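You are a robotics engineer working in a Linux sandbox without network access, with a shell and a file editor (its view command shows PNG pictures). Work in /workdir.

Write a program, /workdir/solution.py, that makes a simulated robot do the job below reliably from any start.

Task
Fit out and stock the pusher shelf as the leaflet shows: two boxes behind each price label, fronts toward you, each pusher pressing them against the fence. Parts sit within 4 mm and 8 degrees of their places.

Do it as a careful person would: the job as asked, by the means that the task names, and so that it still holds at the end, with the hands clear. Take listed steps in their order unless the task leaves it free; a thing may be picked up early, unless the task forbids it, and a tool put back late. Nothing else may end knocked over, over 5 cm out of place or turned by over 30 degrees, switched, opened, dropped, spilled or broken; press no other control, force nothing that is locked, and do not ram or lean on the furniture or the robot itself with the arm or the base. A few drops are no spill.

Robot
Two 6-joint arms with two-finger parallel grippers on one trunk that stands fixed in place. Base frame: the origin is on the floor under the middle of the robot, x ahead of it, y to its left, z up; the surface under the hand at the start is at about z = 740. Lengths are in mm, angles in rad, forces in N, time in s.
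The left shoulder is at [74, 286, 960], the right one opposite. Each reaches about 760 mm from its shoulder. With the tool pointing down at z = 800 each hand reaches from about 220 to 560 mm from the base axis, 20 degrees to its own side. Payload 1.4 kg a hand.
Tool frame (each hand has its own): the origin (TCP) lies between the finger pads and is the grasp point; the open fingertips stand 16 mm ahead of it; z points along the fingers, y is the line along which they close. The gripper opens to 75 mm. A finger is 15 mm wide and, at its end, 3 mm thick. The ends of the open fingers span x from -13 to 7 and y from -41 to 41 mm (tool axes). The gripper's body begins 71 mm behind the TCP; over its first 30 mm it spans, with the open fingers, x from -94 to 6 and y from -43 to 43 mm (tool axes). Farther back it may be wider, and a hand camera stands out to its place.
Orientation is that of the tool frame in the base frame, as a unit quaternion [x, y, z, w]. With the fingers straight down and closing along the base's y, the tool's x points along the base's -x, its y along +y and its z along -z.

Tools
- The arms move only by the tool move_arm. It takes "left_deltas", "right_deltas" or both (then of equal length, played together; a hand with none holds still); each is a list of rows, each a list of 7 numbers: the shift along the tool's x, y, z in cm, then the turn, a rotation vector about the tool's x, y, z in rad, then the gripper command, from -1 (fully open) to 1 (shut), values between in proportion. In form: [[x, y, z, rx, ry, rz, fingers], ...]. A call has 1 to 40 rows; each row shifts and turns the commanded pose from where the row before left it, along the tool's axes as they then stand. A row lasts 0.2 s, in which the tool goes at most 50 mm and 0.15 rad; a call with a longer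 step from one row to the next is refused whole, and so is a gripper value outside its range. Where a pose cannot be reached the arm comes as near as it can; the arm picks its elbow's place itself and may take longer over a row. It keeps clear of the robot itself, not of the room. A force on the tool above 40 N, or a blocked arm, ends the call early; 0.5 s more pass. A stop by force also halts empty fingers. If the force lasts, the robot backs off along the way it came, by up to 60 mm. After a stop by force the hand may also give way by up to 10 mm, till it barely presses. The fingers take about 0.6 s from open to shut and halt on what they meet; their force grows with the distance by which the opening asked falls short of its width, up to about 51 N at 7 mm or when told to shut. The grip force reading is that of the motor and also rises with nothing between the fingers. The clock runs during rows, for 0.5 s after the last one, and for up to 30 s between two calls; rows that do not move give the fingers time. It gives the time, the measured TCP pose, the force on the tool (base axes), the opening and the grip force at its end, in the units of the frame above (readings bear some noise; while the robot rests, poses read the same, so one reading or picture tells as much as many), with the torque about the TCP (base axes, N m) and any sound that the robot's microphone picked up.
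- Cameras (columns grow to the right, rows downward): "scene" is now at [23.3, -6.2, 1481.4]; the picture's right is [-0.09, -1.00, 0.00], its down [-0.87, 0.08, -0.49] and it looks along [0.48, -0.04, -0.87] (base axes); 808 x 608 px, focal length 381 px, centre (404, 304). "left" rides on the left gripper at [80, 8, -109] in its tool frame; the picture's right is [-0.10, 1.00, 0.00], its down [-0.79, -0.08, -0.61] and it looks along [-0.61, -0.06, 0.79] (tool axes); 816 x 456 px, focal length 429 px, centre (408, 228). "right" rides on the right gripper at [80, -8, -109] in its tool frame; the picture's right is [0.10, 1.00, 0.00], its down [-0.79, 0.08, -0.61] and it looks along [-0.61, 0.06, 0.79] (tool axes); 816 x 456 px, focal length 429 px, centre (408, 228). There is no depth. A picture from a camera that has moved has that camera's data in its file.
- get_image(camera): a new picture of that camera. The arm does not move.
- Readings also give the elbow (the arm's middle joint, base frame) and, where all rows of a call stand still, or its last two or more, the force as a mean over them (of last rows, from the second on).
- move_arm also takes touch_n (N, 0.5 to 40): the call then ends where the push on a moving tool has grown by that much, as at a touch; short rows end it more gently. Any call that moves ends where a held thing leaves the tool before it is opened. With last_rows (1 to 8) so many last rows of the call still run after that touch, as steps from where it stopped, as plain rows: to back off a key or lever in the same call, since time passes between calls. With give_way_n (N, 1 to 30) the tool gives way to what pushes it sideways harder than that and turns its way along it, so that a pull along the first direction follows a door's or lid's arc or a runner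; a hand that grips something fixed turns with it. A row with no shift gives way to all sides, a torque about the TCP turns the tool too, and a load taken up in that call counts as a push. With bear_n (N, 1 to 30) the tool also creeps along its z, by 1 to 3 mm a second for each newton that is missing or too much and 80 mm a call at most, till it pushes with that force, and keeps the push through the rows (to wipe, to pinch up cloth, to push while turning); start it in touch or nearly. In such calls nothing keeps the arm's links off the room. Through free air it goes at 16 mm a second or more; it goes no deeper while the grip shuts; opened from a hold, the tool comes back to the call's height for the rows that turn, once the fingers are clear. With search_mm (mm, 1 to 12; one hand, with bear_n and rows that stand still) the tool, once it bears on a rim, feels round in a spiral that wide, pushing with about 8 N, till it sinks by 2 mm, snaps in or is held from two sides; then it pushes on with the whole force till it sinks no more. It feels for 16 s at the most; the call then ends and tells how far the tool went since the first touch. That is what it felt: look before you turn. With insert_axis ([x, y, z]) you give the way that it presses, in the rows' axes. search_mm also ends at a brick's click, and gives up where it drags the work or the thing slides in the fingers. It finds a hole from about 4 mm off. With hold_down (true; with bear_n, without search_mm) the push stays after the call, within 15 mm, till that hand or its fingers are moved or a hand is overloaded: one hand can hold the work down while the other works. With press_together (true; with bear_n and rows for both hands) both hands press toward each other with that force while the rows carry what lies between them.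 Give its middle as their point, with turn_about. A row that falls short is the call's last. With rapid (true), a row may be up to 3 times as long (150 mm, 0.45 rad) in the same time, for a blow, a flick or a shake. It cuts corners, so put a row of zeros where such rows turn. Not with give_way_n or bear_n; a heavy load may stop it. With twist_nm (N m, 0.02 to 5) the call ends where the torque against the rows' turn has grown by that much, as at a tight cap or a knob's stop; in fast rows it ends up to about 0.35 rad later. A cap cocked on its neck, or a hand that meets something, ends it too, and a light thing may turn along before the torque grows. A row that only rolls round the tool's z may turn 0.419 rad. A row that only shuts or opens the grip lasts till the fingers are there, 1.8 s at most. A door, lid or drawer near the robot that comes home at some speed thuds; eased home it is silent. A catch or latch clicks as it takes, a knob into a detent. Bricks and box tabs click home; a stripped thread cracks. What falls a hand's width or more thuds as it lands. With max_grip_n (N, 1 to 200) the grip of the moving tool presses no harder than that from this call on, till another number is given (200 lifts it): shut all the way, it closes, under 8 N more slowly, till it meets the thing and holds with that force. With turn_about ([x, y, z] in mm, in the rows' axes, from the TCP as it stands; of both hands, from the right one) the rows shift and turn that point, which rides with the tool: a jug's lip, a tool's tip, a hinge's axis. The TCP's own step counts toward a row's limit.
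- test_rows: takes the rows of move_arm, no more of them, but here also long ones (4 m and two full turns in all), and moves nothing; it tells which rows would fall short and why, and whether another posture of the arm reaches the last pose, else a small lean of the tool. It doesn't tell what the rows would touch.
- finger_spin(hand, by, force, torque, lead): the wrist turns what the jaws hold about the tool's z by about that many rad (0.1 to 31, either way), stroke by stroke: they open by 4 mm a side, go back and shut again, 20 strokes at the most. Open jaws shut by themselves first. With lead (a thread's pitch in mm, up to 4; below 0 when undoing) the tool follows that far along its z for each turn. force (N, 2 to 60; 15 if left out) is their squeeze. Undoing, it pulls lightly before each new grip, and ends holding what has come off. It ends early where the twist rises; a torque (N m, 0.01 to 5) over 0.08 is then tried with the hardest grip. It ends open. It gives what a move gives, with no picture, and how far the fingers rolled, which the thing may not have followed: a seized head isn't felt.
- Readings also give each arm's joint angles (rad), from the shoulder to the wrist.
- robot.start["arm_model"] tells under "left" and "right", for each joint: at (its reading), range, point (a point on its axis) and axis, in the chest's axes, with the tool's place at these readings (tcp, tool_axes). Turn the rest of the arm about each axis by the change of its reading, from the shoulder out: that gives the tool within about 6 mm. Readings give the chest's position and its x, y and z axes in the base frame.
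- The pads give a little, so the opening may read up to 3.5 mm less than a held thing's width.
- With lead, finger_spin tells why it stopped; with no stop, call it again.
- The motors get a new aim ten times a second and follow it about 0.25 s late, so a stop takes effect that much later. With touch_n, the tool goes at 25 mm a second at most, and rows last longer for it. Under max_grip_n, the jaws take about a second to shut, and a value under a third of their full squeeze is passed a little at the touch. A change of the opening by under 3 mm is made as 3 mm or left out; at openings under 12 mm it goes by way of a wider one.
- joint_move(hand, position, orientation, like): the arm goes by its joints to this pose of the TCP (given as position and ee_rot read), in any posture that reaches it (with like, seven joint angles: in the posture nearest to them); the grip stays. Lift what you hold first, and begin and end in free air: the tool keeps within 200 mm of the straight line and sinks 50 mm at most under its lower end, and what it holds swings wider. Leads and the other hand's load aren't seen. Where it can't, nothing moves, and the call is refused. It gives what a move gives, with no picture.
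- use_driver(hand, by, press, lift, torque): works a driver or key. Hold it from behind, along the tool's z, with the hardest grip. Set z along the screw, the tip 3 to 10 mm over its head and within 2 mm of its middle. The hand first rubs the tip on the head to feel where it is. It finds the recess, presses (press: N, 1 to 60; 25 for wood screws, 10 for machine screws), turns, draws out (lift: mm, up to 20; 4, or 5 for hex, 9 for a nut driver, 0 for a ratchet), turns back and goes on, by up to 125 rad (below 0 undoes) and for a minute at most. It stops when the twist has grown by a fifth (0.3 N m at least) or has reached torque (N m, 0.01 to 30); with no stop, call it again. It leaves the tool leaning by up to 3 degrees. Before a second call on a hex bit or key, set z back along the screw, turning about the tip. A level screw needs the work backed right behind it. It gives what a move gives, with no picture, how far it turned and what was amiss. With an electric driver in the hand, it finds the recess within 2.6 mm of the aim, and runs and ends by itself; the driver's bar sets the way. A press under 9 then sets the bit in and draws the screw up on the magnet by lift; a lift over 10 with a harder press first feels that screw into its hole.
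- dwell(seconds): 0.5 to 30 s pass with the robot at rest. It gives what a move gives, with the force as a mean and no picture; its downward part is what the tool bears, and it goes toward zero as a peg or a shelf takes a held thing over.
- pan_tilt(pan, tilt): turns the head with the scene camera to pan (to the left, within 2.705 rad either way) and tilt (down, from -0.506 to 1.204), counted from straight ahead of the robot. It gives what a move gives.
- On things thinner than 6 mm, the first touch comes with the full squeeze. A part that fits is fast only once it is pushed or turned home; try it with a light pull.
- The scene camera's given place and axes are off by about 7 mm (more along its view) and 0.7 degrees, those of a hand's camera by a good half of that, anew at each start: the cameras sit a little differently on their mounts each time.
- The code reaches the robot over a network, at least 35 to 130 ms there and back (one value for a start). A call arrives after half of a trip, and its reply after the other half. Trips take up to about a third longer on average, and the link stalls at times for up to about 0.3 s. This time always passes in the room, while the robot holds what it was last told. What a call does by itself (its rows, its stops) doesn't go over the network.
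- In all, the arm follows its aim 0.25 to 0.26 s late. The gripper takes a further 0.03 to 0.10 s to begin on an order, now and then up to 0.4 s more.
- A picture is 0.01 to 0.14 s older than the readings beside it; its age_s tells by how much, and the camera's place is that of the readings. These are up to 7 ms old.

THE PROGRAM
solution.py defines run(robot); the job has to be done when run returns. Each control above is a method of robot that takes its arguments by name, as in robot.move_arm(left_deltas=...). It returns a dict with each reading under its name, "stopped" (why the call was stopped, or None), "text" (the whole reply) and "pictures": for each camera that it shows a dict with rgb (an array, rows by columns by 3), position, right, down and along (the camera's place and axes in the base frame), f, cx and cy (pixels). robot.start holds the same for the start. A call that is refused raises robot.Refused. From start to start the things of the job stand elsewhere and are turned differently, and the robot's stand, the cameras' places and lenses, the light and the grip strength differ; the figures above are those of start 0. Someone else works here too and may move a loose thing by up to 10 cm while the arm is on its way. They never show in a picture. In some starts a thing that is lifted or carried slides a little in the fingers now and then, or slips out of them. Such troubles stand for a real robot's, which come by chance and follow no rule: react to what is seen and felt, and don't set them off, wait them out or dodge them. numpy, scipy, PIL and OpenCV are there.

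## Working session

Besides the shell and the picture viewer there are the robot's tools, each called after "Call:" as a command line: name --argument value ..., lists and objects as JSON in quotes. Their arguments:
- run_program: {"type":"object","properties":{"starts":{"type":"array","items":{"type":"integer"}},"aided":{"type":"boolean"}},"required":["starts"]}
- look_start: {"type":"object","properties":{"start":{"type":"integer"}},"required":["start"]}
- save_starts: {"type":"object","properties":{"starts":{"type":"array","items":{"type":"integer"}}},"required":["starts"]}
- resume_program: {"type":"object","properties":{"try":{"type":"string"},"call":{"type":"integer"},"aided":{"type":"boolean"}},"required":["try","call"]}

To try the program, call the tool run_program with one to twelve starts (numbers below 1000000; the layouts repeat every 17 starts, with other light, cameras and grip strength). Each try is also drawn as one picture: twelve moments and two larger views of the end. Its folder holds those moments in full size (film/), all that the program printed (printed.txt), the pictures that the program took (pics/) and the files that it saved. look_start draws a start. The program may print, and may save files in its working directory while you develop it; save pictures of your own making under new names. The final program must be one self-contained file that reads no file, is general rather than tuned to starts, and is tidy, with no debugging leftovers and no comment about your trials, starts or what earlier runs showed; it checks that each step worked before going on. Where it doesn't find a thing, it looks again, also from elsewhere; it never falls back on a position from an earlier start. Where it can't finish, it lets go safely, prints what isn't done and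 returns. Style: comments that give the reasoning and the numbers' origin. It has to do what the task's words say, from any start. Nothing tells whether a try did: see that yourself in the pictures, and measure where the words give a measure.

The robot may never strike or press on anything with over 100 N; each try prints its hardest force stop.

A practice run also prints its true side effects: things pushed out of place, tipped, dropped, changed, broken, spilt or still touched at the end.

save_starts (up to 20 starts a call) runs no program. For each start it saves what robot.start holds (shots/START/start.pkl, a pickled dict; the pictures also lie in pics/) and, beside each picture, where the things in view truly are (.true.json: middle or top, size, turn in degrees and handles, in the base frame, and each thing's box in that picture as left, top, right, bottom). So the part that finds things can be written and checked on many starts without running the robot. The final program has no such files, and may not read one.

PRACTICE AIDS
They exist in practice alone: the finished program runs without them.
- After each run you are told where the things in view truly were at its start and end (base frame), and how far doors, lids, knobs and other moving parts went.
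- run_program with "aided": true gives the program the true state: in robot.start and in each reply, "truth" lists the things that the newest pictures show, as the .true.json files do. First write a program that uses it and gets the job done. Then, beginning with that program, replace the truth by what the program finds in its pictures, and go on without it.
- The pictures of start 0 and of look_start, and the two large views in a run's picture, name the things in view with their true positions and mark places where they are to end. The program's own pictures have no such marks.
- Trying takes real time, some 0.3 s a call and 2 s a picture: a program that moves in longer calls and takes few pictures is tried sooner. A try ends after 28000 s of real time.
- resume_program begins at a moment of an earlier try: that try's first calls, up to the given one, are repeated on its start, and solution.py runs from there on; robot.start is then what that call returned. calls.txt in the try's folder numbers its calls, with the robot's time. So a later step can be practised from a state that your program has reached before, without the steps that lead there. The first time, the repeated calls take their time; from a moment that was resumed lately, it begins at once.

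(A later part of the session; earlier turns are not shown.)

```bash
cd /workdir; cat > dev/kin.py <<'E'
import numpy as np
from scipy.spatial.transform import Rotation as Rot
np.set_printoptions(precision=2, suppress=True, linewidth=200)
DOWN=np.array([[-1.,0,0],[0,1,0],[0,0,-1]])
def rx(a): c,s=np.cos(a),np.sin(a); return np.array([[1,0,0],[0,c,-s],[0,s,c]])
def ry(a): c,s=np.cos(a),np.sin(a); return np.array([[c,0,s],[0,1,0],[-s,0,c]])
def rz(a): c,s=np.cos(a),np.sin(a); return np.array([[c,-s,0],[s,c,0],[0,0,1]])
D=np.pi/180
def Rx(a): return rx(a*D)
def Ry(a): return ry(a*D)
def Rz(a): return rz(a*D)
SIDE={'left':1,'right':-1}
TOOL=np.array([44.,0,166.3])
LO=np.array([-2.58,-1.535,0.035,-1.535,0.035,-2.059]);HI=np.array([3.01,2.059,3.054,1.535,3.106,2.059])
def fk(h,q):
    s=SIDE[h]; A=rz(-s*q[0]); P=ry(q[1]+q[2]+q[3]-np.pi)
    R=A@P@rx(s*(q[4]-np.pi/2))@rz(s*q[5])@DOWN
    w=np.array([20.,0,0])+ry(q[1])@[0,0,264]+ry(q[1]+q[2]-np.pi/2)@[245,0,60]+P@[0,0,-74]
    return np.array([60,300*s,960])+A@w+R@TOOL,R
def ik(h,p,R):
    s=SIDE[h]; w=p-R@TOOL-[60,300*s,960]; a=np.arctan2(w[1],w[0])
    M=rz(-a)@R@DOWN
    t6=np.arcsin(np.clip(-M[1,2],-1,1)); pit=np.arctan2(M[0,2],M[2,2]); t7=np.arctan2(M[1,0],M[1,1])
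    r=np.hypot(w[0],w[1])-20+74*np.sin(pit); z=w[2]+74*np.cos(pit)
    L1,L2=264.,np.hypot(245,60); d=np.hypot(r,z)
    if d>=L1+L2 or d<20: return None
    q2=np.arctan2(r,z)-np.arccos((L1*L1+d*d-L2*L2)/(2*L1*d))
    bend=np.pi-np.arccos((L1*L1+L2*L2-d*d)/(2*L1*L2)); q4=bend+np.arctan2(60,245)
    return np.array([-s*a,q2,q4,pit+np.pi-q2-q4,np.pi/2+s*t6,s*t7])
def margin(h,p,R):
    q=ik(h,p,R)
    if q is None: return -1
    return min((q-LO).min(),(HI-q).min(),q[2]-0.45)
def q6(r,h): return np.array(r[h+'_joint angles'])[[0,1,3,4,5,6]]
E
cat > dev/base1.py <<'E'
import pickle, time
from PIL import Image
class B:
    def __init__(s,robot):
        s.r=robot; s.last=robot.start; s.log=[]
        s.cmd={h:s.pose(h) for h in('left','right')}
        s.g={h:1-2*min(75,s.last[h+'_gripper_width'])/75 for h in SIDE}
    def pose(s,h):
        return np.array(s.last[h+'_position'],float),Rot.from_quat(s.last[h+'_ee_rot']).as_matrix()
    def rows(s,h,p,R,g,step=40,astep=0.12,frm=None):
        p0,R0=frm or s.cmd[h]
        rv=Rot.from_matrix(R0.T@R).as_rotvec()
        n=int(max(1,np.ceil(np.linalg.norm(p-p0)/step),np.ceil(np.linalg.norm(rv)/astep)))
        out=[]
        for i in range(n):
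            Ri=R0@Rot.from_rotvec(rv*i/n).as_matrix()
            out.append([*(Ri.T@(p-p0)/n/10),*(rv/n),g])
        return [[float(x) for x in r] for r in out]
    def rep(s,h,tag=''):
        p,R=s.cmd[h]; q,Q=s.pose(h); L=s.last
        ex=[l for l in L['text'].split('\n') if not l.startswith(('left_','right_','chest','head','clock','left joints','right joints'))]
        print(tag,h[0],p.round(1),'err',(q-p).round(1),np.degrees(Rot.from_matrix(Q@R.T).as_rotvec()).round(1),'F',L[h+'_contact_force'],'w',L[h+'_gripper_width'],L[h+'_grip_force'],L['stopped'],ex,'t',L['clock'])
    def go(s,h,p,R,g=None,step=40,hold=0,quiet=False,**kw):
        p=np.array(p,float)
        if g is not None: s.g[h]=g
        rows=s.rows(h,p,R,s.g[h],step)+[[0,0,0,0,0,0,s.g[h]]]*hold
        s.last=s.r.move_arm(**{h+'_deltas':rows},**kw)
        s.cmd[h]=(p,R)
        if not quiet: s.rep(h)
        if s.last['stopped'] or np.linalg.norm(s.pose(h)[0]-p)>15: s.cmd[h]=s.pose(h)
        return s.last
    def jgo(s,h,p,R,quiet=False):
        "joint-space path in rows"
        q0=ik(h,*s.cmd[h]); q1=ik(h,np.array(p,float),R); rows=[]
        n=int(np.ceil(np.abs(q1-q0).sum()/0.1))+1; frm=s.cmd[h]
        for i in range(1,n+1):
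            t=fk(h,q0+(q1-q0)*i/n); rows+=s.rows(h,*t,s.g[h],48,0.145,frm); frm=t
        for i in range(0,len(rows),40): s.last=s.r.move_arm(**{h+'_deltas':rows[i:i+40]})
        s.cmd[h]=(np.array(p,float),R)
        if not quiet or s.last['stopped']: s.rep(h)
        if s.last['stopped'] or np.linalg.norm(s.pose(h)[0]-p)>15: s.cmd[h]=s.pose(h)
    def pic(s,c,name,n=1):
        r=s.r.get_image(camera=c); P=dict(r['pictures'][c])
        if n>1: P['rgb']=np.mean([P['rgb']]+[s.r.get_image(camera=c)['pictures'][c]['rgb'] for i in range(n-1)],0).round().astype(np.uint8)
        s.log.append(dict(name=name,cam=c,pic=P,truth=r.get('truth'),state={k:v for k,v in s.last.items() if k not in('pictures','truth','text')},cmd=dict(s.cmd)))
        return P
    def save(s):
        pickle.dump(s.log,open('log.pkl','wb'))
CAMP={'left':np.array([80,8,-109.]),'right':np.array([80,-8,-109.])}
def look_pose(h,target,yaw,tilt,dist,roll=0,row=110):
    R=Rz(yaw)@Ry(-tilt)@Rx(roll)@DOWN; sd=SIDE[h]
    al=np.array([-0.61,-0.06*sd,0.79]);dn=np.array([-0.79,-0.08*sd,-0.61])
    ray=al+dn*(row-228)/429; ray/=np.linalg.norm(ray)
    return np.array(target,float)-R@(CAMP[h]+dist*ray),R
E
cat > /tmp/t.py <<'E'
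import sys; sys.path.insert(0,'dev')
from kin import *
import pickle
d=pickle.load(open('shots/0/start.pkl','rb'))
for h in SIDE:
    q=q6(d,h); p,R=fk(h,q); print(p,d[h+'_position'],ik(h,p,R)-q)
L=pickle.load(open('runs/003_start0/log.pkl','rb')); print(L[0][2]['taken'], L[0][2]['truth'][:1] if isinstance(L[0][2]['truth'],list) else L[0][2]['truth'].keys())
E
python3 /tmp/t.py
cat dev/kin.py dev/base1.py > solution.py; cat >> solution.py <<'E'
def run(robot):
    b=B(robot)
    b.go('left',[250,480,1020],Rz(45)@DOWN)
    b.go('right',[250,-480,1020],Rz(-45)@DOWN)
    b.pic('scene','scene0',3)
    X,Y=356,-50
    k=0
    def view(h,t,yaw,tilt,dist,roll=0,row=110):
        nonlocal k
        p,R=look_pose(h,t,yaw,tilt,dist,roll,row)
        cam=p+R@CAMP[h]
        if margin(h,p,R)<0.05 or p[2]<(862 if h=='left' else 850) or cam[2]<870: print('skip',t,yaw,tilt,p,margin(h,p,R)); return
        up=b.cmd[h][0]+[0,0,30]
        b.jgo(h,p,R); b.pic(h,f'v{k}',1); k+=1
    h='right'
    view(h,[X+60,Y,755],0,0,340,row=130)
    view(h,[X+60,Y,755],0,-15,300,row=130)
    view(h,[X-20,Y-150,755],0,0,230)
    view(h,[X-20,Y-150,755],0,-20,230)
    view(h,[X-20,Y-150,755],20,20,240)
    view(h,[X-20,Y-160,755],80,0,230)
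    view(h,[X-20,Y-160,755],90,25,260)
    view(h,[X+70,Y-160,755],90,25,260)
    view(h,[X+70,Y-60,755],90,0,260)
    view(h,[X+140,Y-160,755],90,0,230)
    view(h,[X+140,Y-140,755],30,0,230)
    view(h,[X+140,Y-140,755],0,0,230)
    view(h,[X-20,Y,755],0,0,230)
    view(h,[X-20,Y,755],30,20,250)
    view(h,[X+100,Y,755],20,0,240)
    view(h,[413,-325,773],90,10,230)
    view(h,[413,-300,773],0,0,230)
    view(h,[252,-491,773],-90,10,230)
    view(h,[252,-491,773],-80,30,230)
    view(h,[252,-491,773],0,-15,230)
    view(h,[222,-280,755],90,15,230)
    b.jgo('right',[250,-480,1020],Rz(-45)@DOWN)
    h='left'
    view(h,[X+60,Y,755],-30,0,340,row=130)
    view(h,[X+60,Y,755],-90,0,320,row=130)
    view(h,[X-20,Y+160,755],0,0,240)
    view(h,[X-20,Y+160,755],0,-20,240)
    view(h,[X-20,Y+160,755],-20,20,260)
    view(h,[X-20,Y+160,755],-80,0,240)
    view(h,[X-20,Y+160,755],-90,20,270)
    view(h,[X+140,Y+160,755],-90,0,240)
    view(h,[X+140,Y+140,755],-30,0,240)
    view(h,[X+140,Y+140,755],0,0,240)
    view(h,[X+20,Y+100,780],-100,15,230)
    view(h,[X-20,Y,755],-30,20,270)
    view(h,[X+20,230,800],0,0,250)
    view(h,[260,360,800],0,0,250)
    view(h,[640,20,900],-20,35,230)
    view(h,[640,20,830],-20,30,250)
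    view(h,[640,-100,900],-30,35,260)
    b.jgo('left',[250,480,1020],Rz(45)@DOWN)
    b.save()
E
```

```text
[266.66  62.11 963.94] [266.4, 62.0, 963.7] [0. 0. 0. 0. 0. 0.]
[ 301.45 -142.78 1003.23] [301.1, -142.9, 1003.5] [ 0.  0.  0. -0.  0.  0.]
 [{'name': 'shelf divider', 'centre': [461.0, -290.0, 773.0], 'size': [16.0, 163.0, 66.0], 'yaw': -95.0, 'tilt': 0, 'foot_top_z': [740.0, 806.0]}]
```

Call:
run_program --starts '[13]' --aided true

```text
start 13: the program ran to its end; ended at 212 s after 73 calls; force stops 0; side effects: none; picture: runs/004_start13/film.png
truly, at the start (base frame, mm): shelf divider middle [423.0, -276.0, 773.0], turned -84.0 degrees; shelf divider middle [413.0, -325.0, 773.0], turned -92.0 degrees; shelf divider middle [421.0, -410.0, 773.0], turned -105.0 degrees; shelf divider middle [252.0, -491.0, 773.0], turned -92.0 degrees; front fence middle [265.0, -46.0, 763.0], turned -88.0 degrees; rose soap box middle [252.0, 217.0, 781.0], turned -92.0 degrees; rose soap box middle [384.0, 210.0, 781.0], turned -91.0 degrees; tea soap box middle [323.0, 230.0, 781.0], turned -92.0 degrees; tea soap box middle [498.0, 257.0, 781.0], turned 2.0 degrees; plaster box middle [210.0, 339.0, 785.0], turned -85.0 degrees; plaster box middle [282.0, 387.0, 785.0], turned -115.0 degrees; price strip middle [222.0, -129.0, 755.0], turned -88.0 degrees; right pusher middle [356.0, -176.0, 788.0], slid to -0.0 (shut 0.0, open 135.0); left pusher middle [356.0, 50.0, 788.0], slid to -0.0 (shut 0.0, open 135.0); middle pusher middle [356.0, -76.0, 788.0], slid to -0.0 (shut 0.0, open 135.0); leaflet middle [688.0, -49.0, 873.0], turned -93.0 degrees
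truly, at the end (base frame, mm): shelf divider middle [423.0, -276.0, 773.0], turned -84.0 degrees; shelf divider middle [413.0, -325.0, 773.0], turned -92.0 degrees; shelf divider middle [421.0, -410.0, 773.0], turned -105.0 degrees; shelf divider middle [252.0, -491.0, 773.0], turned -92.0 degrees; front fence middle [265.0, -46.0, 763.0], turned -88.0 degrees; rose soap box middle [252.0, 217.0, 781.0], turned -92.0 degrees; rose soap box middle [384.0, 210.0, 781.0], turned -91.0 degrees; tea soap box middle [323.0, 230.0, 781.0], turned -92.0 degrees; tea soap box middle [498.0, 257.0, 781.0], turned 2.0 degrees; plaster box middle [210.0, 339.0, 785.0], turned -85.0 degrees; plaster box middle [282.0, 387.0, 785.0], turned -115.0 degrees; price strip middle [222.0, -129.0, 755.0], turned -88.0 degrees; right pusher middle [356.0, -176.0, 788.0], slid to -0.0 (shut 0.0, open 135.0)
truly, parts that move: right pusher slides from 0 (shut) to 135 (open) mm: -0 at the start, -0 to -0 on the way, -0 at the end; left pusher slides from 0 (shut) to 135 (open) mm: -0 at the start, -0 to -0 on the way, -0 at the end; middle pusher slides from 0 (shut) to 135 (open) mm: -0 at the start, -0 to -0 on the way, -0 at the end
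 F [1.5, 1.3, -0.5] w 75.0 0.2 None [] t 67.6
 r [446.  -54.5 867.9] err [-0.2  0.7  2.4] [-0.1 -0.2  0.3] F [-12.0, -5.7, -1.6] w 75.0 0.1 None [] t 76.0
 r [ 413.4 -350.1  873.8] err [-0.1  0.3 -1.3] [-0.3  0.5 -0. ] F [2.6, -0.4, 0.1] w 75.0 0.0 None [] t 87.5
 r [ 405.8 -300.4  876.7] err [-0.9 -0.7  0.3] [0.3 0.  0.2] F [0.9, -1.3, 0.5] w 75.0 0.1 None [] t 93.1
 r [ 251.6 -465.9  873.8] err [-0.3  0.3 -0.2] [0.1 0.  0.1] F [1.5, -1.8, 0.2] w 75.0 0.1 None [] t 100.2
 r [ 241.5 -433.9  859.2] err [ 0.9 -0.8  0.2] [ 0.2  0.3 -0.2] F [1.3, -1.5, 0.8] w 75.0 0.0 None [] t 104.3
 r [ 271.9 -491.4  875. ] err [0.2 0.  0.6] [-0.3 -0.2  0.2] F [-1.5, 1.2, 0.2] w 75.0 0.1 None [] t 113.9
 r [ 222.4 -313.8  853.3] err [ 0.4 -0.8  0.3] [-0.   0.2 -0.3] F [1.1, -1.2, 1.0] w 75.0 0.2 None [] t 122.6
 r [ 250. -480. 1020.] err [0.4 1.  0. ] [-0.1 -0.2  0.1] F [0.3, -0.5, 0.5] w 75.0 0.0 None [] t 133.7
skip [416, -50, 755] -30 0 [364.77 -13.67 954.37] -1
skip [416, -50, 755] -90 0 [421.03   4.14 936.23] -1
 l [325.  110.8 867.9] err [1.3 1.2 2.5] [-0.2 -0.2  0.1] F [-2.2, 1.0, 0.3] w 75.0 0.0 None [] t 140.5
 l [364.3 110.8 864.9] err [0.1 0.5 1. ] [ 0.  -0.2  0. ] F [-4.1, 1.3, 1.1] w 75.0 0.1 None [] t 145.4
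 l [277.9 132.8 872.1] err [ 0.4 -0.7  0.8] [0.1 0.1 0.1] F [2.3, -1.9, 0.2] w 75.0 0.1 None [] t 153.6
 l [334.9 121.  867.9] err [ 0.2 -1.3  1.2] [-0.1 -0.1 -0. ] F [3.1, -1.2, -0.1] w 75.0 0.1 None [] t 159.8
 l [337.9 179.1 879.5] err [ 0.8 -0.5 -0.4] [0.3 0.3 0. ] F [3.2, 0.1, 0.4] w 75.0 0.0 None [] t 164.5
 l [496.8 121.  867.9] err [-0.   0.4  2.1] [-0.2 -0.1 -0.2] F [3.4, -1.0, 0.9] w 75.0 0.0 None [] t 171.8
skip [496, 90, 755] -30 0 [486.89  96.19 867.91] -1
skip [496, 90, 755] 0 0 [485.01  90.8  867.91] -0.0908172347764114
 l [382.3  83.2 878.3] err [ 0.8  0.7 -1.2] [0.4 0.3 0.5] F [3.4, -2.0, 0.3] w 75.0 0.0 None [] t 176.9
 l [277.1 -13.8 879.5] err [-0.1 -0.  -1.7] [ 0.4  0.2 -0.1] F [1.8, -0.5, 0.8] w 75.0 0.0 None [] t 184.0
 l [361.2 231.2 922.2] err [-0.6 -2.  -1.3] [ 0.3  0.1 -0.1] F [-6.0, 0.6, -2.2] w 75.0 0.0 None [] t 188.8
 l [245.2 361.2 922.2] err [-0.2  0.5  0.6] [0.6 0.3 0.1] F [0.9, 0.6, 1.5] w 75.0 0.1 None [] t 193.5
skip [640, 20, 900] -20 35 [578.74  42.76 980.79] -1
 l [571.   46.4 928.4] err [0.5 1.3 1.8] [ 0.1  0.1 -0. ] F [8.7, -4.2, 1.5] w 75.0 0.1 None [] t 203.2
skip [640, -100, 900] -30 35 [562.32 -53.38 996.99] -1
 l [ 250.  480. 1020.] err [ 1.4  0.1 -1.4] [0.3 0.2 0.2] F [2.7, 2.1, 2.0] w 75.0 0.1 None [] t 211.6
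```

```bash
cd /workdir; cat > dev/mont.py <<'E'
import pickle,sys,numpy as np
from PIL import Image,ImageDraw
def mont(ims,out='/tmp/a.png',cols=3,scale=1.0,labels=None):
    ims=[Image.fromarray(i) if isinstance(i,np.ndarray) else i for i in ims]
    ims=[i.resize((int(i.width*scale),int(i.height*scale)),Image.LANCZOS) for i in ims]
    w=max(i.width for i in ims);h=max(i.height for i in ims)
    W=Image.new('RGB',(w*min(cols,len(ims)),h*((len(ims)+cols-1)//cols)))
    for k,i in enumerate(ims):
        W.paste(i,((k%cols)*w,(k//cols)*h))
        if labels: ImageDraw.Draw(W).text(((k%cols)*w+3,(k//cols)*h+3),str(labels[k]),fill=(255,255,0))
    W.save(out)
E
python3 -c "
import sys; sys.path.insert(0,'dev')
from mont import *
L=pickle.load(open('runs/004_start13/log.pkl','rb'))[1:]
mont([l['pic']['rgb'][::-1,::-1].copy() for l in L],cols=5,scale=0.42,labels=[l['name']+l['cam'][0] for l in L])
"
```

```text
(no output)
```

View /tmp/a.png

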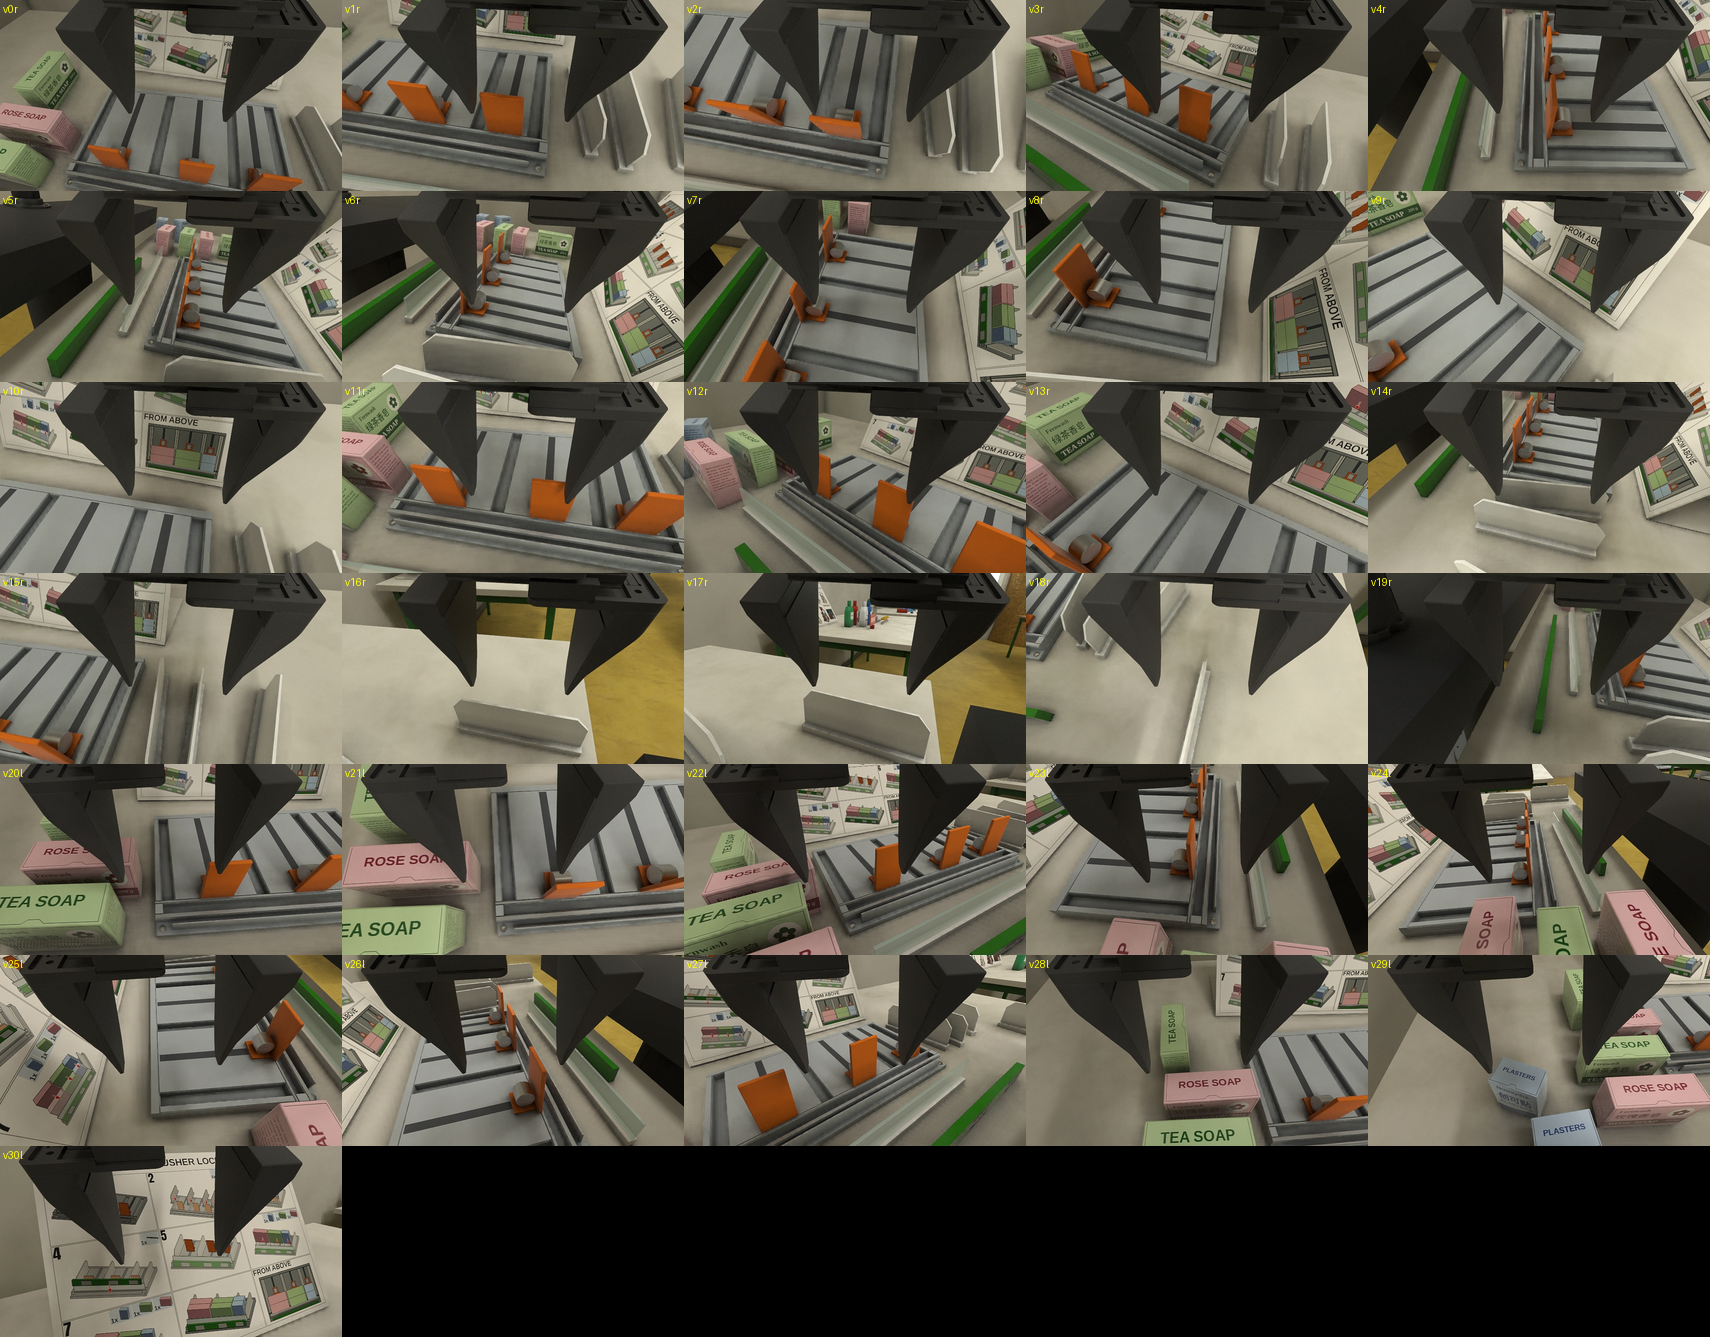

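```bash
cd /workdir; cat > dev/zoom.py <<'E'
import pickle,sys,numpy as np,cv2
from PIL import Image,ImageDraw
from mont import mont
def zoom(rgb,box,k,grid=True,stretch=True):
    x0,y0,x1,y1=box
    a=rgb[y0:y1,x0:x1].astype(np.float32)
    if stretch:
        lo,hi=np.percentile(a,[0.3,99.9]); a=np.clip((a-lo)/(hi-lo),0,1)*255
    im=Image.fromarray(cv2.resize(a,None,fx=k,fy=k,interpolation=cv2.INTER_CUBIC).clip(0,255).astype(np.uint8))
    d=ImageDraw.Draw(im)
    if grid:
        for x in range(-(-x0//20)*20,x1,20): d.line([((x-x0+.5)*k,0),((x-x0+.5)*k,8)],fill=(255,0,0)); d.text(((x-x0+.5)*k+2,8),str(x),fill=(255,0,0))
        for y in range(-(-y0//20)*20,y1,20): d.line([(0,(y-y0+.5)*k),(8,(y-y0+.5)*k)],fill=(255,0,0)); d.text((10,(y-y0+.5)*k-4),str(y),fill=(255,0,0))
    return im
E
python3 -c "
import sys; sys.path.insert(0,'dev')
from zoom import *
L=pickle.load(open('runs/004_start13/log.pkl','rb'))[1:]
I=lambda i:L[i]['pic']['rgb'][::-1,::-1].copy()
mont([zoom(I(4),(290,290,490,430),4),zoom(I(3),(330,310,530,450),4),zoom(I(8),(40,230,240,370),4),zoom(I(2),(330,280,530,420),4)],cols=2)
mont([zoom(I(17),(270,270,610,450),2.4),zoom(I(14),(240,260,580,440),2.4),zoom(I(4),(120,290,270,400),4),zoom(I(1),(500,200,816,420),2)],cols=2,out='/tmp/b.png')
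"
```

```text
(no output)
```

View /tmp/a.png

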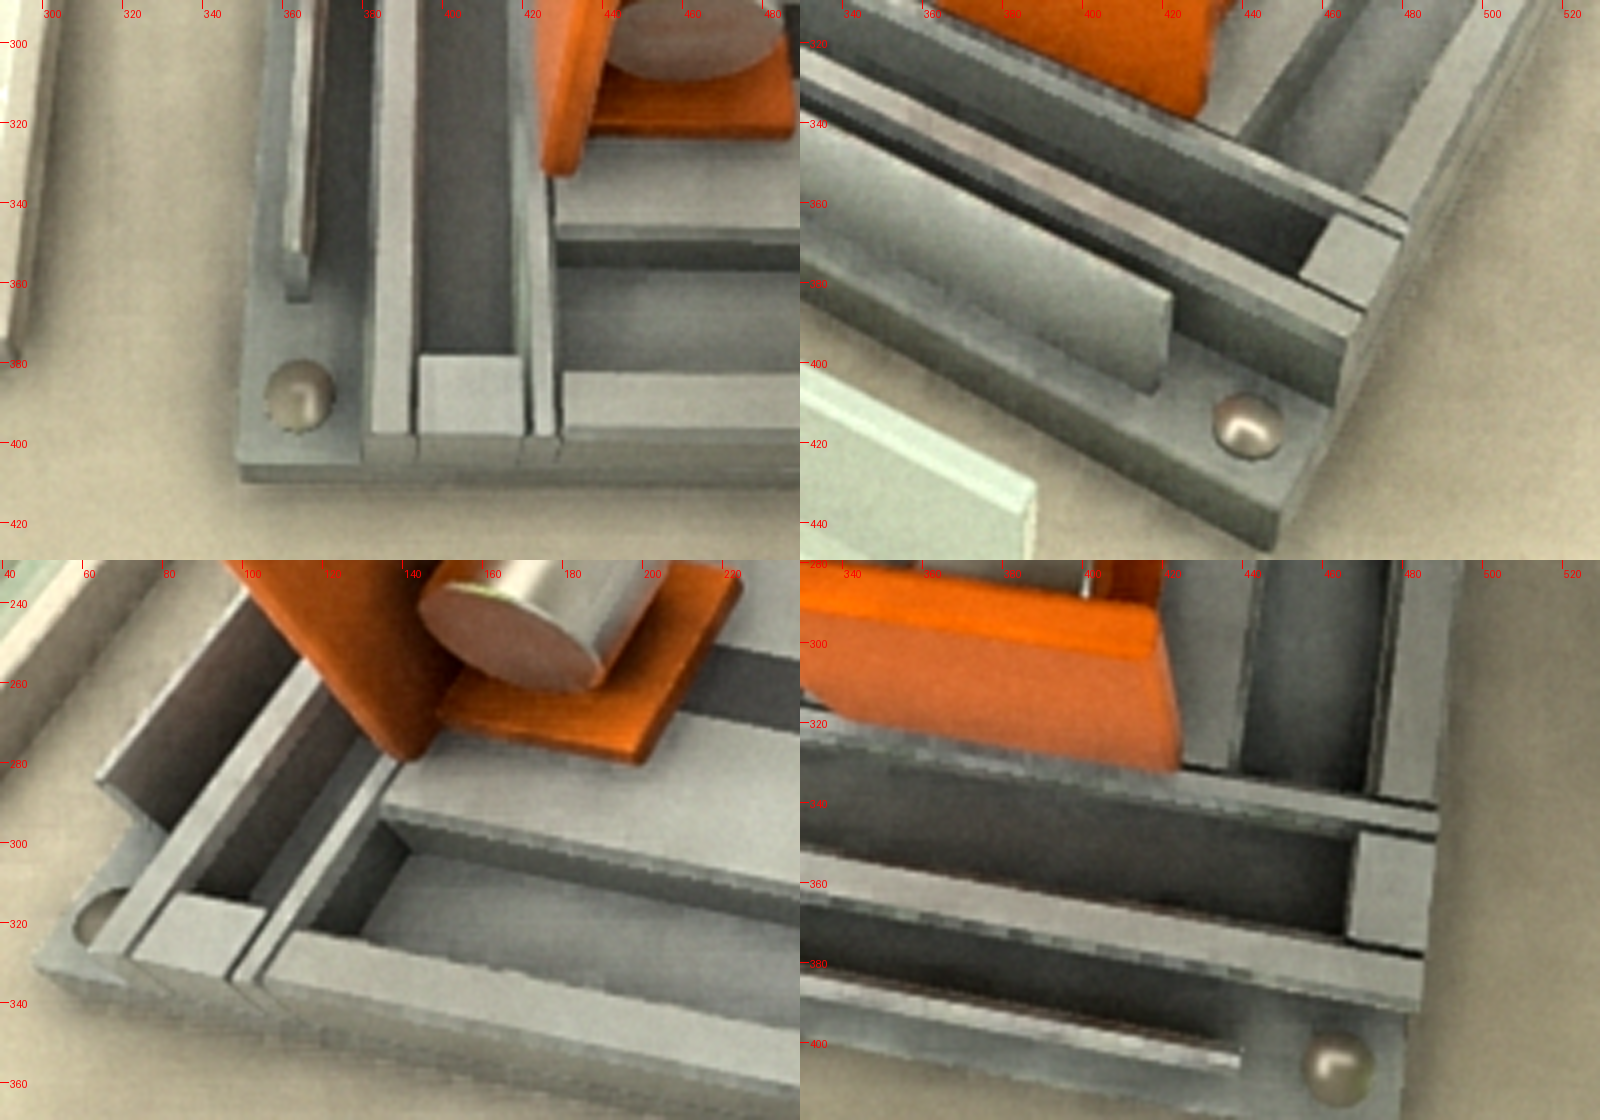

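View /tmp/b.png

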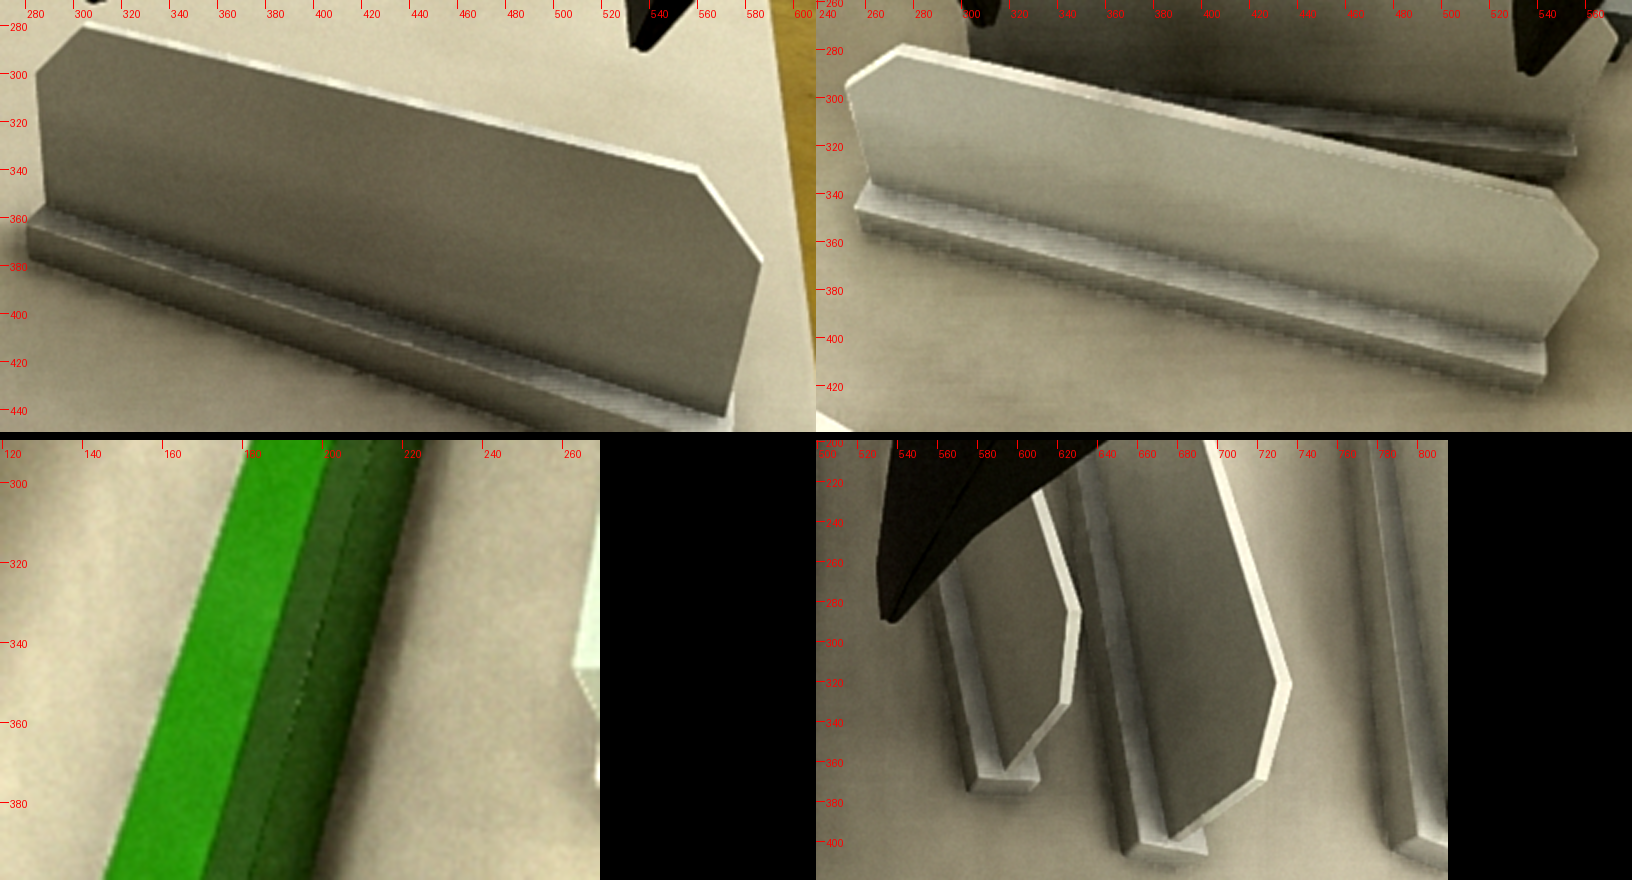

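```bash
cd /workdir; cat > /tmp/t.py <<'E'
import sys; sys.path.insert(0,'dev')
from zoom import *
from kin import *
L=pickle.load(open('runs/004_start13/log.pkl','rb'))
def proj(P,X):
    d=X-P['position']; z=d@P['along']
    return np.stack([P['cx']+P['f']*(d@P['right'])/z,P['cy']+P['f']*(d@P['down'])/z],-1)
def ortho(P,z,x0,x1,y0,y1,k):
    ys,xs=np.meshgrid(np.arange(y1,y0,-1/k),np.arange(x1,x0,-1/k))
    uv=proj(P,np.stack([xs,ys,np.full_like(xs,z)],-1)).astype(np.float32)
    im=Image.fromarray(cv2.remap(P['rgb'],uv[...,0],uv[...,1],cv2.INTER_CUBIC)); d=ImageDraw.Draw(im)
    for x in range(x0,x1,20): d.text((0,(x1-x)*k-5),f'-{x}',fill=(255,0,0))
    for y in range(y0,y1,20): d.text(((y1-y)*k-1,0),f'|{y}',fill=(255,0,0))
    return im
mont([ortho(L[0]['pic'],754,300,560,-260,160,2.2),zoom(L[5]['pic']['rgb'][::-1,::-1].copy(),(300,40,816,456),1.6)],cols=2)
E
python3 /tmp/t.py
```

```text
(no output)
```

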